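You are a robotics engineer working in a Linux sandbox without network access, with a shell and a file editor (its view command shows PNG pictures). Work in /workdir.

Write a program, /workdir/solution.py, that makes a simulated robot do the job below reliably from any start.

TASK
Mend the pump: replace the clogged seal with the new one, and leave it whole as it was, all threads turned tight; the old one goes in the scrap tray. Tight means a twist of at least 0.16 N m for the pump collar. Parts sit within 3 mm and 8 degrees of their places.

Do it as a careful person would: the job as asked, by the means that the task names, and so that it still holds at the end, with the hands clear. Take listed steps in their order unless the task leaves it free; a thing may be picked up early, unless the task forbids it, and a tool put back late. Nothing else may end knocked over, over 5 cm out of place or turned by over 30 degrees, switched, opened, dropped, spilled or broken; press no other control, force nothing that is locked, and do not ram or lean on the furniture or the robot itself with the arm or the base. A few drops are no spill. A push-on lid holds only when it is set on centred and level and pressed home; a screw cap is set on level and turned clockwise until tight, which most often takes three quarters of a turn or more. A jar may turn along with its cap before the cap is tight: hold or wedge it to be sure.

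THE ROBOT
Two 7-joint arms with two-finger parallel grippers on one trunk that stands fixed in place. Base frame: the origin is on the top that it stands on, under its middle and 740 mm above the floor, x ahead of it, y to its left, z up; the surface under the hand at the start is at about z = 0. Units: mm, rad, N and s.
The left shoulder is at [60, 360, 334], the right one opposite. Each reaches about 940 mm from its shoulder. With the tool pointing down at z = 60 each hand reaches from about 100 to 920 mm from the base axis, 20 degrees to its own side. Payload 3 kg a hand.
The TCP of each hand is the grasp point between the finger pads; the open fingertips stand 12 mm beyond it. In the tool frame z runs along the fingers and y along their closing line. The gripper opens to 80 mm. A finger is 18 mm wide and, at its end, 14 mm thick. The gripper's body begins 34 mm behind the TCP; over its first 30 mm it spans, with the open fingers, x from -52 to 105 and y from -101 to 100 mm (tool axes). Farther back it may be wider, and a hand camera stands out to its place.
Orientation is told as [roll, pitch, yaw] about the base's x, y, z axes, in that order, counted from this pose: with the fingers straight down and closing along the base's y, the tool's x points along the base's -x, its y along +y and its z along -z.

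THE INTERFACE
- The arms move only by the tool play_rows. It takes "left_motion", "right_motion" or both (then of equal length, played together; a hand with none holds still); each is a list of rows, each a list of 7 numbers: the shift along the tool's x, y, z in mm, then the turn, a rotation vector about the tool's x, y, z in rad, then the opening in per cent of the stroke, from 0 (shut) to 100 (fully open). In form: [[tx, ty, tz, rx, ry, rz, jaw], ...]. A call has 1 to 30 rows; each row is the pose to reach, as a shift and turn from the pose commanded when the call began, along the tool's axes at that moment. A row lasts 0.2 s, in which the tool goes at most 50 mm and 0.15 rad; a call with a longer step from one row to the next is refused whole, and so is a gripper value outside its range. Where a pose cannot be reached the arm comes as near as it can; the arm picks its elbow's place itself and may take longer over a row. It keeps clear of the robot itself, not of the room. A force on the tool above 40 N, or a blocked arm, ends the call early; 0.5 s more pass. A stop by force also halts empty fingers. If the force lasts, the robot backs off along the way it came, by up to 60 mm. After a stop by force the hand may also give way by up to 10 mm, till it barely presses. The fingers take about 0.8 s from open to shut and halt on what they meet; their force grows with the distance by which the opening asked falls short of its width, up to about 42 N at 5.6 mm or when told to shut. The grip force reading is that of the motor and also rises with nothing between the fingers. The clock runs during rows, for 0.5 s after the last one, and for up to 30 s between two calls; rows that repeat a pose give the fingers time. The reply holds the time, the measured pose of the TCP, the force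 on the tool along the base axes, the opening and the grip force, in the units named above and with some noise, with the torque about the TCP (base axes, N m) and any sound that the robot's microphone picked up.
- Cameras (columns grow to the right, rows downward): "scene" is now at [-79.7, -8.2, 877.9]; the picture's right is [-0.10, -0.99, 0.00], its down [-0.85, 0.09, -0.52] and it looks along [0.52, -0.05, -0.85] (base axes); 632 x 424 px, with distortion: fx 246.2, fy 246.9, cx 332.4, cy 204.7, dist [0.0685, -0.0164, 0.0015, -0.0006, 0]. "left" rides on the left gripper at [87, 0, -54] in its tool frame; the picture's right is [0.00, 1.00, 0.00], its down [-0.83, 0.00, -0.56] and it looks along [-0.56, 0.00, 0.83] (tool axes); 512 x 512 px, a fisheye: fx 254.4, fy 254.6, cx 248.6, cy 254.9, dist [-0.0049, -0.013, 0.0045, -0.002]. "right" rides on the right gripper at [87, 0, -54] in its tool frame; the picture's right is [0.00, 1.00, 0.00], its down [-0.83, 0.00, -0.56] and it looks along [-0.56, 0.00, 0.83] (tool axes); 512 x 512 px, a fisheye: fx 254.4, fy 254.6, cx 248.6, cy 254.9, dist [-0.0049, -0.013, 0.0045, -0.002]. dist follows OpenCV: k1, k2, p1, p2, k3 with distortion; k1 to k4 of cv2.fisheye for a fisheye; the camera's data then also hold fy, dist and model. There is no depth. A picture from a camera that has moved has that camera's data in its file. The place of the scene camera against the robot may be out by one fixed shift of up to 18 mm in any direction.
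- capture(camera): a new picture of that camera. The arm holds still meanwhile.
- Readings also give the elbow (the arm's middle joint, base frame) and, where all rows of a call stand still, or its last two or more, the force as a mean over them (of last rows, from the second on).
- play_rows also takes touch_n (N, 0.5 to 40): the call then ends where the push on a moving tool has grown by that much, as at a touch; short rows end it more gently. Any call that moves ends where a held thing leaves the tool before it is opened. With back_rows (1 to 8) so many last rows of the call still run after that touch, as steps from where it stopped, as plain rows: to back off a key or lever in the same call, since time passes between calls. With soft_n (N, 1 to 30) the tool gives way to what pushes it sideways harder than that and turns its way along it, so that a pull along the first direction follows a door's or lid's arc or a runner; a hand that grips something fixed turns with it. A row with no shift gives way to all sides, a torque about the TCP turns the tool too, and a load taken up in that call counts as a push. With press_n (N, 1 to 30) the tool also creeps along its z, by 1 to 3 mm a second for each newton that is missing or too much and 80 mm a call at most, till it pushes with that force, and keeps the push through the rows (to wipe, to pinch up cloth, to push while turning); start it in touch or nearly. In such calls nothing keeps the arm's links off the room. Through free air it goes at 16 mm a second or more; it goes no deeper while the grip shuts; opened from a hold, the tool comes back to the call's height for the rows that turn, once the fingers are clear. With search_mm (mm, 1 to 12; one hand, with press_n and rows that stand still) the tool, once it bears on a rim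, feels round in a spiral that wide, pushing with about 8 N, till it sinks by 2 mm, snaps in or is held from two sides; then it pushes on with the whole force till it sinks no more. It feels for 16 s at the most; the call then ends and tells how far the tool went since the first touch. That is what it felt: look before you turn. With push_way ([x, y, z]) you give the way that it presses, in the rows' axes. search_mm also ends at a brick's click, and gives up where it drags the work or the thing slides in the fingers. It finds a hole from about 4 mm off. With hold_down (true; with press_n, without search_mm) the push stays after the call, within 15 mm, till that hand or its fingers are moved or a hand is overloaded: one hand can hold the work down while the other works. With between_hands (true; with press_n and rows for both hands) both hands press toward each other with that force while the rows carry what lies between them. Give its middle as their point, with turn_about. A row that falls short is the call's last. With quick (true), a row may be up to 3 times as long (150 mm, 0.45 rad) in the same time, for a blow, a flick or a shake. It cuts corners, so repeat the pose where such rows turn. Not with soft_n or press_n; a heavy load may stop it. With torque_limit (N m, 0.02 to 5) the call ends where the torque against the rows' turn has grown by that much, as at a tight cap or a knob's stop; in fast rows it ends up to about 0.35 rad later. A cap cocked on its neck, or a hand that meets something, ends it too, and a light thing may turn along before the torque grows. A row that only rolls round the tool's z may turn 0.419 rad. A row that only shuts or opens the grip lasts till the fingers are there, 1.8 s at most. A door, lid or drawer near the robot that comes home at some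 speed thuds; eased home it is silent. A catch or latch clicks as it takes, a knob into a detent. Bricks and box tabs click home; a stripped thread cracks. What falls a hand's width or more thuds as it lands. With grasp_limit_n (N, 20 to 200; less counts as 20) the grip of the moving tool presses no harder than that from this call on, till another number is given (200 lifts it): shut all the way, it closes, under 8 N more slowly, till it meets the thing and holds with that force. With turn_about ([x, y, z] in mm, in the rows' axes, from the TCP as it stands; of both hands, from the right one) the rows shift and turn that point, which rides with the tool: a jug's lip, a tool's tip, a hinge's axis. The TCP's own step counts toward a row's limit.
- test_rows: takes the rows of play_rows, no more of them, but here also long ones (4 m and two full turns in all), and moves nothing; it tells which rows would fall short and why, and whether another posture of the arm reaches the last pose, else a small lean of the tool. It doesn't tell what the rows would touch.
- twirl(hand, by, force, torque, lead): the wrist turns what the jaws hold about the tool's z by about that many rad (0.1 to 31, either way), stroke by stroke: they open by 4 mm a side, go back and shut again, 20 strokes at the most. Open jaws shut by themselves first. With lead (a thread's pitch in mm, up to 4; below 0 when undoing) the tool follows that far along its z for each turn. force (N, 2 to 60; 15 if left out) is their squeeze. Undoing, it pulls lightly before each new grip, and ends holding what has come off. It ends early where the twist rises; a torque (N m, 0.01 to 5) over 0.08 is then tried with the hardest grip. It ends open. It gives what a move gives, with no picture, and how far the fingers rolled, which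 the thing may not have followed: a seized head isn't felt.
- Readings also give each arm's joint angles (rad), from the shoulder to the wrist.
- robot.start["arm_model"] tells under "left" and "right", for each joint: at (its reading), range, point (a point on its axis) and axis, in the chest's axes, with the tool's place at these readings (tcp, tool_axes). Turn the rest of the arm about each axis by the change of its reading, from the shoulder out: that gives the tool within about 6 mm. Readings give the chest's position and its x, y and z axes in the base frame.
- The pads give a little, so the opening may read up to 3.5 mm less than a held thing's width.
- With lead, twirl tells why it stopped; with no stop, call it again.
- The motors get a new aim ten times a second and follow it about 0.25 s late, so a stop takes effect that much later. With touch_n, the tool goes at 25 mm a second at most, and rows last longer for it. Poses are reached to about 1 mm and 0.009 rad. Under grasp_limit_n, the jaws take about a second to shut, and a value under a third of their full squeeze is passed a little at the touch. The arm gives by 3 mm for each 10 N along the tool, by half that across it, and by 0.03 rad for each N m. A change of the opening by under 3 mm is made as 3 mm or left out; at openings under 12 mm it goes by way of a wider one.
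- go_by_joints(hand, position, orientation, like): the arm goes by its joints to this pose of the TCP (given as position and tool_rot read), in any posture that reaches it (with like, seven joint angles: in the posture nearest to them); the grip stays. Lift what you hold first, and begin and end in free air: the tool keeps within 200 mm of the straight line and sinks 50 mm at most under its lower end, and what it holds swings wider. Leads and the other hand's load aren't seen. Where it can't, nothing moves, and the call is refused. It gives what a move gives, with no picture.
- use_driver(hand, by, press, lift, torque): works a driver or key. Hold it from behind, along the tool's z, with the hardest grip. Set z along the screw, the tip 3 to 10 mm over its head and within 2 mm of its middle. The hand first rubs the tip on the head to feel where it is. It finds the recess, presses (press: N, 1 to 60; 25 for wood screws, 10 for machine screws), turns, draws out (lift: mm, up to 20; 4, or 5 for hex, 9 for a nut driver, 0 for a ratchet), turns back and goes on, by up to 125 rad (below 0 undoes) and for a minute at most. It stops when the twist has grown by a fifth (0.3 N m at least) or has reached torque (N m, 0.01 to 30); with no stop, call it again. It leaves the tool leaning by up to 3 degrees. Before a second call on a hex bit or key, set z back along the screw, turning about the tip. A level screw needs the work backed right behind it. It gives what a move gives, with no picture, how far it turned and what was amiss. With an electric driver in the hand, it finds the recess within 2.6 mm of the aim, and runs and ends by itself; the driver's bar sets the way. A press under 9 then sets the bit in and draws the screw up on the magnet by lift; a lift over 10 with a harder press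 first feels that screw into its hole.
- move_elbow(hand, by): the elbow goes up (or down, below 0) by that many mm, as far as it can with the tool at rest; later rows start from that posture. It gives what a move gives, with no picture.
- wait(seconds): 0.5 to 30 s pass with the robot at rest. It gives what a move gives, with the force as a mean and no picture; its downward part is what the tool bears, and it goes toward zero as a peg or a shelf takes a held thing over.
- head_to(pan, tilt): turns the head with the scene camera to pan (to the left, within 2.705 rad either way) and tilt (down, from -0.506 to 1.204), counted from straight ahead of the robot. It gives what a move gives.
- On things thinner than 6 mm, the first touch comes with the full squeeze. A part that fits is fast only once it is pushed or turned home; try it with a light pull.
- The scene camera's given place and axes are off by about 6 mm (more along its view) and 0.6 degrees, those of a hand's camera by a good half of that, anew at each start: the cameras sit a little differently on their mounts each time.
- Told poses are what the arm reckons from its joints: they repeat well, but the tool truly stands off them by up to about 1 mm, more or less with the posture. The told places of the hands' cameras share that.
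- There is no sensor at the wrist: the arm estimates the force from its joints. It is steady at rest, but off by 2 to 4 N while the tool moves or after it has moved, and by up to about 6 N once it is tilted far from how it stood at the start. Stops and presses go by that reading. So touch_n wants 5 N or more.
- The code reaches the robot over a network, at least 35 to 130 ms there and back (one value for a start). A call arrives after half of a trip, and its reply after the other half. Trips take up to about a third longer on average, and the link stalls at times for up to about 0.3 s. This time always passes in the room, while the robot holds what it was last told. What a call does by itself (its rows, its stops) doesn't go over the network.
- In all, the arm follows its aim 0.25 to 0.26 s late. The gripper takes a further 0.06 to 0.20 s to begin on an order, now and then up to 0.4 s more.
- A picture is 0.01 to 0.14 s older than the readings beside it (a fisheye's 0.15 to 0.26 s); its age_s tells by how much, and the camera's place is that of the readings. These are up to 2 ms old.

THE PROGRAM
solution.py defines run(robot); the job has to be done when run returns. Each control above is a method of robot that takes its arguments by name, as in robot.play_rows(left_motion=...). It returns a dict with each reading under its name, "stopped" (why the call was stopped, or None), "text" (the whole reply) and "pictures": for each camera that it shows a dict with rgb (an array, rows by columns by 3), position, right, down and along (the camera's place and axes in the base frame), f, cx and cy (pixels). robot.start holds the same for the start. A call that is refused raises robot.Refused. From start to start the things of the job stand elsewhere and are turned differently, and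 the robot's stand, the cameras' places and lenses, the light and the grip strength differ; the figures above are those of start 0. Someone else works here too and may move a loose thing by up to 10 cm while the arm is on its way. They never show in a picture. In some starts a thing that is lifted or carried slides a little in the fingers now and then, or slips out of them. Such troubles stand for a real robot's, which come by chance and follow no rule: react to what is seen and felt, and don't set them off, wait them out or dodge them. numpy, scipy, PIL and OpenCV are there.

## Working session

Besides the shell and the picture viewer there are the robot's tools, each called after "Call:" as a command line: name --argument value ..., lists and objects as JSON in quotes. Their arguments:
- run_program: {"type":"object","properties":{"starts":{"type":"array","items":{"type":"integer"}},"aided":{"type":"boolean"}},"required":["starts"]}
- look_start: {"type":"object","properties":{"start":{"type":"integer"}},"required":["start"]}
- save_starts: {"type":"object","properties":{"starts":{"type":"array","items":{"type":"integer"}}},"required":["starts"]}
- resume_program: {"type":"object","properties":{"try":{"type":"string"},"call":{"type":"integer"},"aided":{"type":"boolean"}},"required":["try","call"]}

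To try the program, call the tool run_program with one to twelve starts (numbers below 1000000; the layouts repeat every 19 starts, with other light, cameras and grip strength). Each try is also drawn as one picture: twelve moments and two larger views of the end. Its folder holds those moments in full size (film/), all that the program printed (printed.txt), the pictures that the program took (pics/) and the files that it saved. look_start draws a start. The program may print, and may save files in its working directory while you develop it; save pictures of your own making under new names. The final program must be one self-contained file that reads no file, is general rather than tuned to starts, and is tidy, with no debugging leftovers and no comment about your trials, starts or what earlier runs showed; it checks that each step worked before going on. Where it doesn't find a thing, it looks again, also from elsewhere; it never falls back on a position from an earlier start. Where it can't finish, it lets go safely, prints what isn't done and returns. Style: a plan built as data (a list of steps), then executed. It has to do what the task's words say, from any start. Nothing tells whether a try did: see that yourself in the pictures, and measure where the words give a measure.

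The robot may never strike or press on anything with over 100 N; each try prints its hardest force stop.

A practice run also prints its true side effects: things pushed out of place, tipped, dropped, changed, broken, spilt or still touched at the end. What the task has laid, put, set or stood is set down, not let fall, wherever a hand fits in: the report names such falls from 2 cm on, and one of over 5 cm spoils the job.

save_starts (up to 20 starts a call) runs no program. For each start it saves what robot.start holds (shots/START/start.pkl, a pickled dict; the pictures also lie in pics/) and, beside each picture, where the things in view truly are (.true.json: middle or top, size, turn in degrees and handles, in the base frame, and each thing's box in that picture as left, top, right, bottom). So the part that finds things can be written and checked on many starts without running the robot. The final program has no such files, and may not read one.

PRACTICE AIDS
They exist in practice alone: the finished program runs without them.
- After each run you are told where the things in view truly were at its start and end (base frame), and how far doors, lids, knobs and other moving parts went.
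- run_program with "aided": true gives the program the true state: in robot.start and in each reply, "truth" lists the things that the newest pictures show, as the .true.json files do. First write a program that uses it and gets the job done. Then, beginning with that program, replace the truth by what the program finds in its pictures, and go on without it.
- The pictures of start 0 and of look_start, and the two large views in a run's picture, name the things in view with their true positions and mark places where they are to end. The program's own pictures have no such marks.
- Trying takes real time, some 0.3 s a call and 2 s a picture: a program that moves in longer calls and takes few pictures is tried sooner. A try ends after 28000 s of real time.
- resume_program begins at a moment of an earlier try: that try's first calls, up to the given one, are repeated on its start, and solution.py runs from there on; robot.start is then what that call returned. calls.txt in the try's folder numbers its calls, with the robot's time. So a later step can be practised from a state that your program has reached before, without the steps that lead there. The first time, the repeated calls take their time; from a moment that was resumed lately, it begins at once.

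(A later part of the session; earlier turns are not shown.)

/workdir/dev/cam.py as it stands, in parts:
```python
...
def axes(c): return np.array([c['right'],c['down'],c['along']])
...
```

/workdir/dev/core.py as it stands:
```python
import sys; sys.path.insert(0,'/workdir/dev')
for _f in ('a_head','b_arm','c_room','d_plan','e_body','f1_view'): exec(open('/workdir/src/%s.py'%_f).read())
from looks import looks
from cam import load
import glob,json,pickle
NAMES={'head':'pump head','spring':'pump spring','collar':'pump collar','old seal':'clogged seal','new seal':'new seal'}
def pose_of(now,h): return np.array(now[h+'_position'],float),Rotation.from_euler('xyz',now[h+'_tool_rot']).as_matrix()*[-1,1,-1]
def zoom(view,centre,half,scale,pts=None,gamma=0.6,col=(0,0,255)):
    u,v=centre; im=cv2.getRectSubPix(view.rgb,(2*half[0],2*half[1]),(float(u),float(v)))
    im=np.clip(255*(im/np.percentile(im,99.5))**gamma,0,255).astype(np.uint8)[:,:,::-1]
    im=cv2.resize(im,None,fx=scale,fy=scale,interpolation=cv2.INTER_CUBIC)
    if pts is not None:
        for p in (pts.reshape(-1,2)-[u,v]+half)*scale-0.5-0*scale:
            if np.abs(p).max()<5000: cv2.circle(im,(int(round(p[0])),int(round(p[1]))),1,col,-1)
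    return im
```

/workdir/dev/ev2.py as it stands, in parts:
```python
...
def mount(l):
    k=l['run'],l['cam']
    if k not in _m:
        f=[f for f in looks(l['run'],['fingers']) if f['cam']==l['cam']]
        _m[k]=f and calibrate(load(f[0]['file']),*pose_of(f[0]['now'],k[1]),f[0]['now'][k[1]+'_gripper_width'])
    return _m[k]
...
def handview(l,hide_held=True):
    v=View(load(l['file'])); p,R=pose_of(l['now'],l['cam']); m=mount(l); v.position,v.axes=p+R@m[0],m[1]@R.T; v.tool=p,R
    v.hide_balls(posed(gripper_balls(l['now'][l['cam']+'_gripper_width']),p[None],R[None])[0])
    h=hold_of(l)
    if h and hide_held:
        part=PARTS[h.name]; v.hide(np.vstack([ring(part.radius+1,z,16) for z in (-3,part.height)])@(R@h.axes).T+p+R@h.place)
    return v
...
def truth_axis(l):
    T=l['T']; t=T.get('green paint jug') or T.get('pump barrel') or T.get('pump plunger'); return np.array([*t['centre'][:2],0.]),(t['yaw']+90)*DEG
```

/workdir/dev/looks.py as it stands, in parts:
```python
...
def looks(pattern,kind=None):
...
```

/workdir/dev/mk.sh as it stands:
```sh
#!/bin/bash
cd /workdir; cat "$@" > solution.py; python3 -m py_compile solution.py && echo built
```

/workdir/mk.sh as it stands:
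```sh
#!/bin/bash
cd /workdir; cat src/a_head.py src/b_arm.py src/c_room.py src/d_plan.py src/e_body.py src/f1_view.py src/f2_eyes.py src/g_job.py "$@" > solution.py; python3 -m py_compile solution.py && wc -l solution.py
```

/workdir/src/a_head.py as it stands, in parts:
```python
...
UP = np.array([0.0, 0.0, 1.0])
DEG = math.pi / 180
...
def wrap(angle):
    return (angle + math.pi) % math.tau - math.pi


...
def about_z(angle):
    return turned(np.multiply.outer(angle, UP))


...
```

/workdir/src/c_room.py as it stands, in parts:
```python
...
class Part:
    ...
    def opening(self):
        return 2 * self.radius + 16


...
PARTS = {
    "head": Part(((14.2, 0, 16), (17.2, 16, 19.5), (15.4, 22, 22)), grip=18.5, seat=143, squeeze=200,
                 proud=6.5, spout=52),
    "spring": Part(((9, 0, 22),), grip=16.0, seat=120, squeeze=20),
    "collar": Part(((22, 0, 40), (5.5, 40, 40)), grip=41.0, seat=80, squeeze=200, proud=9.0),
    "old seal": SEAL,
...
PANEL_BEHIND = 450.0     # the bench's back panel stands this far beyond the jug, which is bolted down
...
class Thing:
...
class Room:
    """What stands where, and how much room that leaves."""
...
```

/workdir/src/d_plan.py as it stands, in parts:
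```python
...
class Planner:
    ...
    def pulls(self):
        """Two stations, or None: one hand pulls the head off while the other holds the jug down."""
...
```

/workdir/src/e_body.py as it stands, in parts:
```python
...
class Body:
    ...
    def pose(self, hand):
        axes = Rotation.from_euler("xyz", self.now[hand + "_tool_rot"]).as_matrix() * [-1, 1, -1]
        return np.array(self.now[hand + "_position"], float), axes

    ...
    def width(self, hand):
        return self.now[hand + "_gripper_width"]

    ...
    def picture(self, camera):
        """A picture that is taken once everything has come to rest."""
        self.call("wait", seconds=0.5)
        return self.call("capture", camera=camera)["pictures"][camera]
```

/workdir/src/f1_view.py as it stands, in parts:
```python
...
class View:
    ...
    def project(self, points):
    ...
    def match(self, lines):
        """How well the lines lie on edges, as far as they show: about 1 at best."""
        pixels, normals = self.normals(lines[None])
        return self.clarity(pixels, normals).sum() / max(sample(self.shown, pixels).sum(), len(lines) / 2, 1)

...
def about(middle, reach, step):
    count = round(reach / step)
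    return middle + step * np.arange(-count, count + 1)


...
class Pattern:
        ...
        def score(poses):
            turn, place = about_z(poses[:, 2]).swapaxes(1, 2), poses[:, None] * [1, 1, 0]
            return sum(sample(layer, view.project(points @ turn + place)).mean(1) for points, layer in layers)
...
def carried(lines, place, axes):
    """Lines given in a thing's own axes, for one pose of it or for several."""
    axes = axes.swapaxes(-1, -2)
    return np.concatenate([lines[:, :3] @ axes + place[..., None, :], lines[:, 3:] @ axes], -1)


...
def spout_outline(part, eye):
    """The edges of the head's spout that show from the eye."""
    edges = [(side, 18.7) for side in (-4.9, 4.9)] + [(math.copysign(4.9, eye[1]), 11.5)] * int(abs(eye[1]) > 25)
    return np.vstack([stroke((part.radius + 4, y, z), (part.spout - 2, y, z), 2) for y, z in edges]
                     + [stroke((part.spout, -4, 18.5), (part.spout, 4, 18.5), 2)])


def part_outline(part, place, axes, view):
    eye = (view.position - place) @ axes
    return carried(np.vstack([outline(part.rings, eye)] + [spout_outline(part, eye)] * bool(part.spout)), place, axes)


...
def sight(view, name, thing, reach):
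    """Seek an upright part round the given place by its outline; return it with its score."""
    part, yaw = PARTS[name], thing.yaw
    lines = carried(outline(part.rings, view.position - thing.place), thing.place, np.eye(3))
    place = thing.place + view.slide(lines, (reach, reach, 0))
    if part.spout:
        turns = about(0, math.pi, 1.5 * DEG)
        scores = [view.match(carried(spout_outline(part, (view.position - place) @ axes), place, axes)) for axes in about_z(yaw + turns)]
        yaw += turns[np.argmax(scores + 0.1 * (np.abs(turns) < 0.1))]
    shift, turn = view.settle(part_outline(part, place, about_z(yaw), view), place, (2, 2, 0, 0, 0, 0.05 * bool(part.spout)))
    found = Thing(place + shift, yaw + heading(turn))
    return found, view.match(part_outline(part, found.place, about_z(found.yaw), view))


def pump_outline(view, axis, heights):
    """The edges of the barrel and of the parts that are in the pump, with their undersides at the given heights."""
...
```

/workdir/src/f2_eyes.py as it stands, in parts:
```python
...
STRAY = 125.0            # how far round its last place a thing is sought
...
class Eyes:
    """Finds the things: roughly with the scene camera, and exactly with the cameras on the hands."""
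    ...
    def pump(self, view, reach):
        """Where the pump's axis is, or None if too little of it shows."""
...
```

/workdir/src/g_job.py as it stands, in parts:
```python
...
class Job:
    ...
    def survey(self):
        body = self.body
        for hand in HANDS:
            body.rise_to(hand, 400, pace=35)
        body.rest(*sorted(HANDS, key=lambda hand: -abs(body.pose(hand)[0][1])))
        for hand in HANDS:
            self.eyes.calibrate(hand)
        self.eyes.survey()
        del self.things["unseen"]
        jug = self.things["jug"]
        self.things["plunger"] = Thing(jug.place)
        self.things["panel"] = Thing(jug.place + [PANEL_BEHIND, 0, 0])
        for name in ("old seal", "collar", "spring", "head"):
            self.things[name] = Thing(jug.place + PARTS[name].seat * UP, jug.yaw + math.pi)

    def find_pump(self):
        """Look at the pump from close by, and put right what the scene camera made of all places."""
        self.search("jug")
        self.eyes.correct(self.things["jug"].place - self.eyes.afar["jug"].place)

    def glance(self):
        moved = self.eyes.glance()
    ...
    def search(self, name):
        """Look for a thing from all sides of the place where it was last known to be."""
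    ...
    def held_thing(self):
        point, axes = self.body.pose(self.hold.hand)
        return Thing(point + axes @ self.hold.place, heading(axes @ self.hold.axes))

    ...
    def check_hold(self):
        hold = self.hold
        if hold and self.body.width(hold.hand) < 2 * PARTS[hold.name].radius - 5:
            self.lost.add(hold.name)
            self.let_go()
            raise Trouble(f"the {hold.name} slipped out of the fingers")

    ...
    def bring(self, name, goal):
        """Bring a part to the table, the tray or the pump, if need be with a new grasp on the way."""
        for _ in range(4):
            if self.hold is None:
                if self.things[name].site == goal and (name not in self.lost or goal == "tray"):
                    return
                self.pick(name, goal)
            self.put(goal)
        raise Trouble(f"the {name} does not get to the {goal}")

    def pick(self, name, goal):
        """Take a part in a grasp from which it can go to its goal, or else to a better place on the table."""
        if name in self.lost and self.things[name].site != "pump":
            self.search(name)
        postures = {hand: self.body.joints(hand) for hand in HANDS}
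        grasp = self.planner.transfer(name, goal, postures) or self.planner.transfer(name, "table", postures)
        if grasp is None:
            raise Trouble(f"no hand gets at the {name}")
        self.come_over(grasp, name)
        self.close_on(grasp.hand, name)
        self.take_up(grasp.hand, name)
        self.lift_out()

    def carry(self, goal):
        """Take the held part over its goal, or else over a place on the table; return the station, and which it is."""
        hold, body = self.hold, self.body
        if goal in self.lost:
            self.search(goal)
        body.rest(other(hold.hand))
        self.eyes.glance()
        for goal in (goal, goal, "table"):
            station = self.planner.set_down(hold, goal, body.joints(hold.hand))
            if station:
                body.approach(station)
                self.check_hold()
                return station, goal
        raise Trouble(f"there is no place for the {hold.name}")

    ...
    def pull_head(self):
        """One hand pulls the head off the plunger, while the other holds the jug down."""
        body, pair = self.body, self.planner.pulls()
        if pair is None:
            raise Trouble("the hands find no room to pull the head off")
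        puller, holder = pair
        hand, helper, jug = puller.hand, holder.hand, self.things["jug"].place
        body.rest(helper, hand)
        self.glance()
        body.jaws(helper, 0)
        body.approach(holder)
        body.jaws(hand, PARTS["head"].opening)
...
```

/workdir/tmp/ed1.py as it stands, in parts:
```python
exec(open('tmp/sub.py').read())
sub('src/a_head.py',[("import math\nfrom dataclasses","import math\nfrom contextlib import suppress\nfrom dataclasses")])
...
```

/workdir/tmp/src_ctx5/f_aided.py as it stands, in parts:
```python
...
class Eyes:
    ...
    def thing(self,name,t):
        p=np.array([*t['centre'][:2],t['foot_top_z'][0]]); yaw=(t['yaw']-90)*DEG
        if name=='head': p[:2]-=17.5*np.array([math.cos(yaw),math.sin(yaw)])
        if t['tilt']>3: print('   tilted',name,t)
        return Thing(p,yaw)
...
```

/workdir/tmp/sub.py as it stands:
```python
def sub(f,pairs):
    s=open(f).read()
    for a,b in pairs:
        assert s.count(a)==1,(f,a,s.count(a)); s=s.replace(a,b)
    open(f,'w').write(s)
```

```bash
cd /workdir; export OMP_NUM_THREADS=1; cat > tmp/ed2.py <<'EOF'
exec(open('tmp/sub.py').read())
sub('src/g_job.py',[
("""        self.things["panel"] = Thing(jug.place + [PANEL_BEHIND, 0, 0])
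        for name""","""        for name"""),
("""self.eyes.afar["jug"].place)
""","""self.eyes.afar["jug"].place)
        self.things["panel"] = Thing(self.things["jug"].place + [PANEL_BEHIND, 0, 0])
"""),
("""                if self.things[name].site == goal and (name not in self.lost or goal == "tray"):
                    return
""","""                if name in self.lost and self.things[name].site != "pump":
                    self.search(name)
                if name not in self.lost and self.things[name].site == goal:
                    return
"""),
("""        if name in self.lost and self.things[name].site != "pump":
            self.search(name)
        postures""","""        postures"""),
("""        hold, body = self.hold, self.body
        if goal in self.lost:""","""        hold, body = self.hold, self.body
        self.check_hold()
        if goal in self.lost:"""),
("""        body, pair = self.body, self.planner.pulls()
""","""        if self.hold or "head" in self.lost:
            return
        body, pair = self.body, self.planner.pulls()
"""),
])
EOF
python3 tmp/ed2.py
cat > src/z_dev.py <<'EOF'


# ---- development log
import json,builtins,time,traceback
NAMES={'head':'pump head','spring':'pump spring','collar':'pump collar','old seal':'clogged seal','new seal':'new seal','tray':'scrap tray','jug':'green paint jug','leaflet':'pump leaflet'}
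np.set_printoptions(suppress=True,precision=1,linewidth=200)
G={'log':[]}
def print(*a):
    s=' '.join(map(str,a)); t=G['job'].body.now['time_s'] if 'job' in G else 0
    with open('log.txt','a') as f: builtins.print('%4.0f'%t,s,file=f)
    if not s.startswith(' ') and not s.endswith(': done'): builtins.print('%4.0f'%t,s[:200])
def wrapm(cls,name):
    def deco(f):
        old=getattr(cls,name); setattr(cls,name,lambda self,*a,**k:f(old,self,*a,**k))
    return deco
@wrapm(Job,'__init__')
def _(old,self,robot): old(self,robot); G['job']=self
@wrapm(Body,'call')
def _(old,self,control,**a):
    try: r=old(self,control,**a)
    except self.robot.Refused as e: print('   REFUSED',control,a.get('hand'),np.round(a.get('position',0)),e); raise
    for l in r['text'].split('\n'):
        if not l.startswith(('left_','right_','chest','head pan','time_s','left joints','right joints')) and 'as much as was asked' not in l and 'stops so far' not in l and control!='capture': print('   |',control,l[:200])
    if control=='capture':
        j=G['job']; h=j.hold
        G['log'].append(dict(cam=a['camera'],what=['any'],things={n:[*t.place,t.yaw] for n,t in j.things.items()},hold=h and [h.name,h.hand,h.place.tolist(),h.axes.tolist()],mounts={k:[x.tolist() for x in m] for k,m in j.eyes.mounts.items()},truth=r.get('truth') or [],now={k:v for k,v in self.now.items() if k.startswith(('left_','right_','time'))}))
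        json.dump(G['log'],open('looks.json','w'))
    return r
def truth(name):
    T={t['name']:t for t in G['log'][-1]['truth']}; t=T.get(NAMES[name]) or (name=='jug' and (T.get('pump barrel') or T.get('pump plunger') or T.get('pump collar')))
    if not t: return None
    c=t.get('centre') or t['top']; p=np.array([*c[:2],t.get('foot_top_z',[0])[0]*(name!='jug')]); yaw=(t['yaw']-90)*DEG
    if name=='head': p[:2]-=17.5*np.array([math.cos(yaw),math.sin(yaw)])
    return Thing(p,yaw),t.get('tilt')
def err(name,thing):
    t=truth(name)
    return '' if not t else 'err %s%s%s'%(thing.place-t[0].place,' yaw %.1f'%(wrap(thing.yaw-t[0].yaw)/DEG) if name=='head' else '',' TILT %s'%t[1] if t[1] else '')
@wrapm(Job,'see')
def _(old,self,hand,name):
    G['sc']=[]; before=replace(self.things[name]); r=old(self,hand,name); n='jug' if before.site=='pump' else name
    print('   see #%d'%len(G['log']),hand,name,r,self.things[n].place,'shift',self.things[name].place-before.place,err(n,self.things[n]),'yaw %.1f'%(self.things['head'].yaw/DEG) if 'head' in self.things and (name=='head' or n=='jug') else '',np.round(G['sc'][:1]+sorted(G['sc'][1:])[::-1][:3],2).tolist(),
          'held '+err(self.hold.name,self.held_thing()) if self.hold else '')
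    return r
@wrapm(Eyes,'candidate')
def _(old,self,*a): r=old(self,*a); G['sc'].append(float(r[1])); return r
@wrapm(Eyes,'pump')
def _(old,self,view,reach):
    r=old(self,view,reach); H={n:t.place[2] for n,t in self.room.things.items() if t.site=='pump'}
    G['sc'].append(float(view.match(pump_outline(view,self.room.things['jug'].place if r is None else r,H)))); return r
_spot=spot
def spot(view,name,middle,reach):
    r=_spot(view,name,middle,reach)
    if view.picture['model']!='fisheye': G.setdefault('gl',[]).append('%s %.2f'%(name,r[1]))
    elif name=='tray': G['sc'].append(float(r[1]))
    return r
@wrapm(Eyes,'glance')
def _(old,self):
    G['gl']=[]; r=old(self); print('   glance',*G['gl'],*[('MOVED',n,self.room.things[n].place,err(n,self.room.things[n])) for n in r]); return r
@wrapm(Eyes,'correct')
def _(old,self,shift): old(self,shift); print('   afar',G.get('gl'),shift,{n:t.place for n,t in self.afar.items()})
def angles(axes): return (Rotation.from_matrix(axes*[1,-1,-1]).as_euler('yxz')[[2,0,1]]/DEG).round()
@wrapm(Body,'approach')
def _(old,self,station,*a):
    if G.get('st') is not station: print('  station',station.hand,station.point,angles(station.axes))
    G['st']=station; return old(self,station,*a)
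@wrapm(Body,'lower')
def _(old,self,hand,height,**k):
    r=old(self,hand,height,**k); print('   lower',hand,'to %.1f: %+.1f'%(height,r-height),self.now[hand+'_wrist_force']); return r
@wrapm(Body,'spin')
def _(old,self,hand,angle,*a,**k):
    r=old(self,hand,angle,*a,**k)
    if self.opening[hand]==0: print('   spin %.2f of %.2f'%(r[0],angle),r[1],self.pose(hand)[0],self.now[hand+'_wrist_torque'],self.now[hand+'_wrist_force'],'z %.1f'%G['job'].things['collar'].place[2])
    return r
@wrapm(Job,'close_on')
def _(old,self,hand,name):
    old(self,hand,name)
    if name!='collar': print('   width %.1f'%self.body.width(hand))
@wrapm(Job,'press_home')
def _(old,self,hand): r=old(self,hand); print('   pressed',r,self.held_thing().place); return r
@wrapm(Job,'tug')
def _(old,self,*a): r=old(self,*a); print('   tug',a,r,self.held_thing().place); return r
EOF
./mk.sh src/z_dev.py
cat > tmp/c4.py <<'EOF'
exec(open('dev/ev2.py').read()); exec(open('src/f2_eyes.py').read())
E=[]
for l in looks('02[0-3]*',['pump']):
    if not mount(l) or 'head' not in l['what'][2]: continue
    v=handview(l); c,yaw=truth_axis(l); room=Room({'jug':Thing(c+[9,-12,0]),**{n:Thing(c+PARTS[n].seat*UP,math.pi+0.06) for n in l['what'][2]}})
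    a=Eyes(None,room).pump(v,30); f,s=sight(v,'head',Thing(a+143*UP,math.pi+0.06),0); E.append([*(a-c)[:2],wrap(f.yaw-math.pi)/DEG,s])
print(np.array(E).T)
E=[]
for l in looks('02[0-3]*',['tray']):
    if not mount(l) or 'scrap tray' not in l['T']: continue
    v=handview(l); t=l['T']['scrap tray']; c=np.array([*t['centre'][:2],0.]); f,s=spot(v,'tray',c+[5,-4,0],STRAY); E.append([*(f.place-c)[:2],wrap(2*(f.yaw-t['yaw']*DEG))/2/DEG,s])
print(np.array(E).T)
EOF
python3 tmp/c4.py
```

```text
1756 solution.py
[[ 0.47  0.13 -0.43  0.75  0.13  0.   -0.87 -1.01 -0.72 -0.82 -1.02 -1.4  -0.15  0.62 -0.87  0.57 -1.15 -0.18 -0.95 -1.23 -0.68  0.5  -1.08 -0.89 -1.19  0.28  0.56  0.95 -0.38  0.49 -0.19  0.92
  -0.25  0.32  0.33  0.69 -0.45 -0.05 -0.45  0.13 -0.05  0.29 -0.63  0.86 -0.17  0.05]
 [-0.24 -0.05 -0.53 -0.38  0.68  0.81  0.18 -0.75  1.2   0.35 -0.04 -0.01  0.25 -0.39  0.84  0.67  0.29 -0.43 -0.16  0.97 -0.05  0.55  0.71 -0.17  0.71 -0.04  0.12 -0.18  0.77  0.14 -0.11 -0.27
  -0.37 -0.36 -0.39 -0.45 -0.18 -0.1   0.5  -0.17  0.42 -0.3   0.12 -0.26  0.47  0.12]
 [-0.73  0.65  0.21 -0.08 -0.35  0.16 -0.19 -0.34 -0.53  0.15  0.95 -0.57 -0.35  0.62 -0.84 -0.5  -0.16 -0.58  0.19  0.1   0.23  0.88  0.13 -0.91 -0.58 77.56 -0.87 -0.52 -0.69 -0.45  0.49 -0.48
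   0.27 -0.01 -1.3  -0.62  0.05 -0.14 -0.36 -0.6   0.02 -1.14  0.21 -0.43  0.27 -1.02]
 [ 0.59  0.61  0.56  0.56  0.55  0.58  0.61  0.6   0.66  0.54  0.51  0.6   0.6   0.73  0.66  0.5   0.63  0.58  0.69  0.64  0.57  0.46  0.59  0.68  0.67  0.51  0.6   0.5   0.65  0.62  0.65  0.57
   0.52  0.59  0.59  0.56  0.63  0.58  0.51  0.63  0.63  0.65  0.57  0.5   0.54  0.75]]
[[ 0.22 -0.74 -0.36  0.99 -1.62  1.36  0.2   1.72  1.13 -0.01  0.68 -1.87  0.38  1.48  0.62  2.39  3.76 -2.68]
 [ 1.4  -0.49  1.85 -1.77  2.24 -2.19 -2.63 -0.31  2.87 -2.73  1.41 -3.32 -2.22 -2.51  2.68  2.33 -3.17 -3.16]
 [-3.03 -0.55 -3.42 -0.05  1.67  0.13  0.36  3.88 -1.32  2.29 -2.33 -1.02 -2.17  0.47 -4.48  0.   -1.57 -0.89]
 [ 0.66  0.74  0.74  0.55  0.72  0.73  0.6   0.71  0.7   0.69  0.93  0.59  0.69  0.76  0.59  0.72  0.77  0.65]]
```

```bash
cd /workdir; export OMP_NUM_THREADS=1; cat > tmp/c5.py <<'EOF'
exec(open('dev/ev2.py').read()); exec(open('src/f2_eyes.py').read())
L=[l for l in looks('02[0-3]*',['pump']) if mount(l) and 'head' in l['what'][2]]
part=PARTS['head']; R=[]
for i,l in enumerate(L):
    v=handview(l); c,yaw=truth_axis(l); place=c+143*UP
    f,s=sight(v,'head',Thing(place,math.pi),2); place=f.place
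    turns = about(0, math.pi, 1.5 * DEG)
    sc=np.array([v.match(carried(spout_outline(part, (v.position - place) @ axes), place, axes)) for axes in about_z(math.pi + turns)])
    R.append([sc[abs(turns)<0.05].max(),sc[abs(turns)>0.3].max()])
    if i==25: cv2.imwrite('tmp/m2.png',zoom(v,v.project(place+10*UP),(130,130),3,v.project(part_outline(part,place,about_z(math.pi),v)[::2,:3]),gamma=0.8))
print(np.array(R).T)
EOF
python3 tmp/c5.py
```

```text
[[0.54 0.54 0.77 0.67 0.7  0.68 0.84 0.72 0.64 0.67 0.48 0.51 0.69 0.74 0.49 0.48 0.82 0.82 0.69 0.54 0.47 0.6  0.59 0.67 0.6  0.45 0.6  0.46 0.63 0.59 0.59 0.66 0.65 0.7  0.49 0.46 0.53 0.77 0.61
  0.64 0.71 0.87 0.72 0.68 0.45 0.8 ]
 [0.17 0.29 0.19 0.16 0.17 0.22 0.11 0.14 0.23 0.18 0.17 0.16 0.34 0.13 0.16 0.24 0.1  0.22 0.19 0.17 0.29 0.21 0.1  0.25 0.23 0.62 0.15 0.22 0.19 0.36 0.32 0.21 0.17 0.15 0.07 0.28 0.34 0.23 0.13
  0.28 0.26 0.18 0.27 0.37 0.12 0.37]]
```

View /workdir/tmp/m2.png

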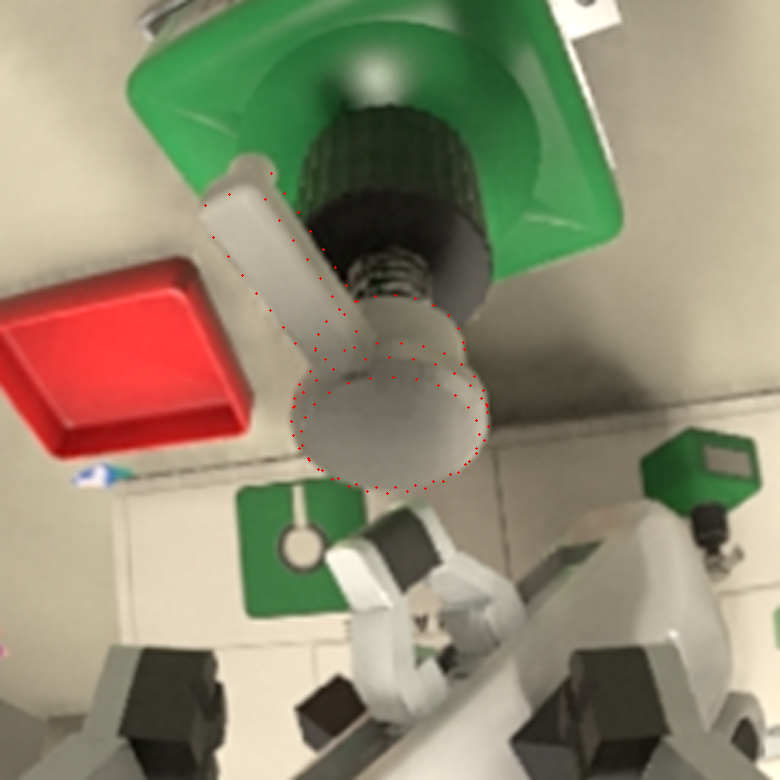

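```bash
cd /workdir; python3 - <<'EOF'
exec(open('tmp/sub.py').read())
sub('src/f1_view.py',[
("""    \"\"\"Seek an upright part round the given place by its outline; return it with its score.\"\"\"""",
 """    \"\"\"Seek an upright part by its outline, turned any way only if the reach is long; return it with its score.\"\"\""""),
("turns = about(0, math.pi, 1.5 * DEG)","turns = about(0, math.pi if reach > 15 else 0.25, 1.5 * DEG)"),
("yaw += turns[np.argmax(scores + 0.1 * (np.abs(turns) < 0.1))]","yaw += turns[np.argmax(scores)]"),
])
EOF
./mk.sh src/z_dev.py
```

```text
1756 solution.py
```

Call:
run_program --starts '[105,110,112]' --aided true

```text
start 105: the program ran to its end; ended at 531 s after 316 calls; force stops 0; side effects: none; picture: runs/025_start105/film.png
truly, at the start (base frame, mm): new seal middle [69.0, -179.0, 8.0], turned -144.0 degrees; pump collar middle [170.0, -50.0, 100.0], turned -90.0 degrees; pump head middle [152.0, -50.0, 154.0], turned -90.0 degrees; scrap tray top [233.0, -218.0, 4.0], turned 75.0 degrees; pump leaflet middle [451.0, -108.0, 133.0], turned -104.0 degrees; scrap tray middle [233.0, -218.0, 13.0], turned 75.0 degrees
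truly, at the end (base frame, mm): pump spring middle [171.0, -50.0, 131.0], turned 142.0 degrees; pump collar middle [170.0, -50.0, 100.0], turned -56.0 degrees; pump head middle [153.0, -50.0, 153.0], turned -91.0 degrees; clogged seal middle [231.0, -219.0, 12.0], turned -92.0 degrees; scrap tray top [233.0, -218.0, 4.0], turned 75.0 degrees
 531 The pump is mended.

start 110: the program ran to its end; ended at 551 s after 342 calls; force stops 0; side effects: none; picture: runs/025_start110/film.png
truly, at the start (base frame, mm): new seal middle [246.0, -9.0, 8.0], turned -35.0 degrees; pump collar middle [170.0, 100.0, 100.0], turned -90.0 degrees; pump head middle [152.0, 100.0, 154.0], turned -90.0 degrees; scrap tray top [200.0, -220.0, 4.0], turned -90.0 degrees; pump leaflet middle [463.0, -10.0, 133.0], turned -77.0 degrees
truly, at the end (base frame, mm): new seal middle [170.0, 100.0, 109.0], turned -26.0 degrees; pump spring middle [171.0, 100.0, 131.0], turned -89.0 degrees; pump collar middle [170.0, 100.0, 100.0], turned -112.0 degrees; pump head middle [152.0, 100.0, 154.0], turned -90.0 degrees; clogged seal middle [201.0, -221.0, 12.0], turned -170.0 degrees; scrap tray top [200.0, -220.0, 4.0], turned -90.0 degrees
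 551 The pump is mended.

start 112: the program ran to its end; ended at 541 s after 335 calls; force stops 0; side effects: none; picture: runs/025_start112/film.png
truly, at the start (base frame, mm): new seal middle [136.0, -55.0, 8.0], turned 124.0 degrees; pump collar middle [120.0, 100.0, 100.0], turned -90.0 degrees; pump head middle [102.0, 100.0, 154.0], turned -90.0 degrees; scrap tray top [150.0, -220.0, 4.0], turned -90.0 degrees; pump leaflet middle [402.0, 53.0, 133.0], turned -79.0 degrees
truly, at the end (base frame, mm): pump spring middle [120.0, 100.0, 131.0], turned -22.0 degrees; pump collar middle [120.0, 100.0, 100.0], turned -75.0 degrees; pump head middle [103.0, 100.0, 155.0], turned -90.0 degrees; clogged seal middle [151.0, -217.0, 12.0], turned 85.0 degrees; scrap tray top [150.0, -220.0, 4.0], turned -90.0 degrees
 464 put the spring back: the spring has been moved
 541 The pump is mended.
```

```bash
cd /workdir; cut -c1-210 runs/025_start112/log.txt | grep -v "glance.*[0-9]$"
```

```text
  15    afar ['new seal 0.98', 'leaflet 0.60', 'tray 0.95', 'jug 0.84'] [0. 0. 0.] {'new seal': array([135.1, -50. ,   0. ]), 'leaflet': array([400.2,  54.4,   0. ]), 'tray': array([ 147.5, -217.4,    0. ]), 'j
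  15 look over the table: done
  17   station right [119.7 104.4 222. ] [-105.    0.    0.]
  28    see #5 right jug True [120.   99.8   0. ] shift [ 0.3 -4.6  0. ] err [-0.  -0.2  0. ] yaw 178.7 [0.61] 
  28    afar ['leaflet 0.59', 'new seal 0.98', 'tray 0.96'] [ 0.3 -4.6  0. ] {'new seal': array([135.1, -50. ,   0. ]), 'leaflet': array([400.2,  54.4,   0. ]), 'tray': array([ 147.5, -217.4,    0. ]), 'jug': a
  28 find the pump: done
  46   station left [163.3 135.1  84.9] [40. 45. 25.]
  54   station right [120.   99.8 161.5] [-141.    0.    0.]
  64    see #7 right head True [120.4 100.    0. ] shift [0.5 0.2 0. ] err [ 0.4 -0.   0. ] yaw 179.5 [0.52] 
  69    lower right to 161.5: +0.1 [0.3, 1.3, 0.4]
  71    width 32.6
  79    lower left to 81.9: +7.1 [1.3, -2.1, 4.4]
  88    | play_rows heard: pop
  88    tug ('right', 'left', 22) True [120.5  99.5 183.8]
  92 pull the head off: done
  99   station right [224.9 -45.1  18. ] [169.  -0.  -0.]
 106    lower right to 18.0: -0.6 [-1.5, -0.1, -0.5]
 110    see #9 right head True [224.9 -44.5   0. ] shift [0.1 0.  0. ] err [ 0.4 -0.3  0. ] yaw -1.0 yaw 130.0 [0.61] 
 110 set the head aside: done
 119   station right [120.4 100.  136. ] [-125.  -15.    0.]
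 124    see #11 right spring True [119.9 100.    0. ] shift [-0.6  0.   0. ] err [-0.1  0.   0. ] yaw 130.0 [0.46] 
 128    lower right to 136.0: +0.3 [-0.3, 0.7, -0.6]
 130    width 17.5
 134   station right [ 194.9 -105.2   16.2] [-120.  -15.   -0.]
 142    lower right to 16.2: -0.2 [0.7, 1.3, -0.4]
 145    see #13 right spring True [ 195.6 -104.7    0. ] shift [1.  0.5 0. ] err [0.6 0.3 0. ]  [0.77] 
 145 set the spring aside: done
 148   station right [119.9 100.  121. ] [-160.    0.    0.]
 153    see #15 right collar True [119.6  99.5   0. ] shift [-0.3 -0.5  0. ] err [-0.4 -0.5  0. ] yaw 130.0 [0.65] 
 160    lower right to 121.0: +0.1 [1.0, 1.0, -1.0]
 168    spin 4.00 of 4.00 True [120.   99.9 123.3] [0.11, 0.06, -0.04] [0.2, 0.5, -0.8] z 80.0
 179    spin 4.00 of 4.00 True [119.6 100.2 124.7] [0.0, -0.17, -0.2] [-1.6, 1.3, -2.8] z 81.9
 191    spin 4.00 of 4.00 True [119.5 100.  126.9] [0.1, 0.32, -0.11] [1.6, 0.8, -2.1] z 83.8
 203    spin 4.00 of 4.00 True [119.3  99.6 128.7] [-0.02, -0.09, -0.13] [-0.7, 1.1, -0.9] z 85.7
 214    spin 4.00 of 4.00 True [119.3  99.8 130.7] [0.12, 0.22, -0.15] [1.8, 0.1, -1.0] z 87.6
 220 unscrew the collar: done
 221   station right [ 435.  -299.9   41. ] [-46.  -0.  -0.]
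 232    lower right to 41.0: -0.4 [0.0, 0.1, 0.0]
 236    see #17 right collar True [ 435.5 -299.9    0. ] shift [0.1 0.2 0. ] err [0.5 0.1 0. ]  [0.86] 
 236 set the collar aside: done
 247   station left [119.6  99.5 121. ] [-85.  15.   0.]
 255    see #19 left old seal True [119.2  98.8   0. ] shift [-0.4 -0.7  0. ] err [ 0.2 -1.2  0. ] yaw 130.0 [0.65] 
 260    lower left to 121.0: -0.2 [-0.7, 1.4, 1.4]
 262    width 24.8
 266   station left [ 147.8 -222.2   23.8] [90. 15.  0.]
 274    see #21 left tray True [ 150.9 -216.6    0. ] shift [3.1 5.4 0. ] err [0.9 3.4 0. ]  [0.81] held err [-0.9 -0.1 -0. ]
 278    lower left to 23.8: +0.3 [-0.4, 0.7, 1.7]
 281 put the clogged seal in the scrap tray: done
 295   station right [135.3 -54.6  20. ] [-60.   0.   0.]
 303    see #23 right new seal True [136.3 -54.9   0. ] shift [ 0.9 -0.3  0. ] err [0.3 0.1 0. ]  [0.82] 
 308    lower right to 20.0: -0.2 [-0.5, 0.6, -0.6]
 309    width 24.8
 312   station right [119.2  98.4 120.8] [-80.   0.   0.]
 320    see #25 right jug True [119.4  99.3   0. ] shift [0.3 0.6 0. ] err [ 0.4 -0.7  0. ] yaw 130.0 [0.58] held err [-0.3 -0.2 -0.5]
 325    lower right to 120.8: -0.1 [-1.5, 0.1, 0.5]
 329    see #26 right new seal True [119.8  99.3   0. ] shift [ 0.3 -0.   0. ] err [ 0.8 -0.7  0. ] yaw 130.0 [0.66] 
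 329 fit the new seal: done
 332   station right [ 435.5 -299.9   41. ] [-145.    0.    0.]
 340    see #28 right collar True [ 434.7 -300.     0. ] shift [-0.8 -0.2  0. ] err [-0.3 -0.   0. ]  [0.89] 
 345    lower right to 41.0: +0.3 [0.4, -0.5, 0.3]
 349   station right [119.8  99.  121.3] [-80.  -0.   0.]
 358    see #30 right jug True [120.   98.9   0. ] shift [ 0.2 -0.4  0. ] err [ 1.  -1.1  0. ] yaw 130.0 [0.67] held err [ 0.4 -0.4 -0.6]
 364    lower right to 130.3: -0.1 [-1.0, 2.0, 1.1]
 367    see #31 right collar True [119.5  99.4   0. ] shift [-0.5  0.4  0. ] err [-0.5  0.4  0. ] yaw 130.0 [0.5] 
 367 set the collar on: done
 370   station right [119.5  99.4 130. ] [-175.    0.    0.]
 374    see #33 right collar True [119.4  99.2   0. ] shift [-0.1 -0.2  0. ] err [-0.6  0.2  0. ] yaw 130.0 [0.64] 
 381    lower right to 130.0: -0.3 [-0.5, -0.8, 0.0]
 393    spin -4.01 of -4.00 True [120.   99.5 126.5] [0.11, -0.05, 0.03] [-0.8, -0.2, 2.9] z 89.0
 406    spin -4.00 of -4.00 True [119.6  99.4 123.1] [0.03, -0.09, 0.05] [-0.4, 0.5, -0.1] z 87.1
 418    spin -4.00 of -4.00 True [119.6  99.5 121.2] [0.14, 0.11, -0.1] [0.5, 0.1, -0.9] z 85.2
 430    spin -4.01 of -4.00 True [120.   99.4 119.3] [0.28, -0.13, -0.02] [-0.3, 4.2, -1.0] z 83.3
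 441    | play_rows stopped in row 22 (right hand): the torque grew by the amount asked; the commanded pose is now the measured one
 441    spin -2.86 of -4.00 False [120.2 100.  118.9] [0.14, 0.04, 0.12] [1.1, -0.1, -0.8] z 81.4
 446    | play_rows stopped in row 3 (right hand): the torque grew by the amount asked; the commanded pose is now the measured one
 446    spin -0.02 of -0.50 False [120.2 100.2 118.9] [-0.07, -0.09, -0.22] [-0.4, 0.8, -0.8] z 80.0
 450    | play_rows stopped in row 3 (right hand): the torque grew by the amount asked; the commanded pose is now the measured one
 450    spin -0.02 of -0.50 False [120.4 100.3 118.9] [0.09, 0.11, -0.2] [1.8, -0.8, -1.9] z 80.0
 453 turn the collar tight: done
 457   station right [ 195.6 -104.7   16. ] [-120.  -15.    0.]
 464    see #35 right spring True [ 284.  -152.1    0. ] shift [ 88.4 -47.3   0. ] err [ 2.  -1.1  0. ]  [-0.92, 0.66, 0.66, 0.47] 
 464 put the spring back: the spring has been moved
 468   station right [ 284.  -152.1   16. ] [-155.    0.    0.]
 470    see #37 right spring True [ 282.7 -151.3    0. ] shift [-1.3  0.8  0. ] err [ 0.7 -0.3  0. ]  [0.77] 
 475    lower right to 16.0: +0.1 [1.3, 1.8, -0.1]
 477    width 17.2
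 480   station right [119.4  99.1 136.1] [-95.  -0.  -0.]
 486    see #39 right jug True [120.2  99.7   0. ] shift [0.8 0.6 0. ] err [ 0.2 -0.3  0. ] yaw 130.0 [0.52] held err [0.4 0.6 0. ]
 491    lower right to 136.1: +0.0 [-0.8, 0.3, 0.1]
 494    see #40 right spring True [120.   99.9   0. ] shift [-0.2  0.2  0. ] err [-0.  -0.1  0. ] yaw 130.0 [0.54] 
 494 put the spring back: done
 497   station right [224.9 -44.5  18.5] [-30.   0.   0.]
 502    see #42 right head True [224.  -44.3   0. ] shift [-0.8  0.3  0. ] err [-0.4 -0.1  0. ] yaw -0.5 yaw 130.5 [0.5] 
 507    lower right to 18.5: +0.5 [1.6, 0.5, 0.8]
 508    width 32.6
 511   station right [120.1 100.  161.9] [19.  0. -0.]
 517    see #44 right jug True [120.2 100.3   0. ] shift [0.2 0.3 0. ] err [0.2 0.3 0. ]  [0.69] held err [-0.8 -0.2 -1.1] yaw -0.5
 520    lower right to 168.4: -0.7 [-1.6, 0.0, 5.1]
 527    | play_rows heard: snap
 528    pressed True [120.  101.1 142.6]
 532    see #45 right head True [119.3  99.3   0. ] shift [-0.9 -0.9  0. ] err [-0.7 -0.7  0. ] yaw 179.9 [0.5] 
 532 press the head on: done
 532 check the spout: done
 541 take the hands clear: done
 541 The pump is mended.
```

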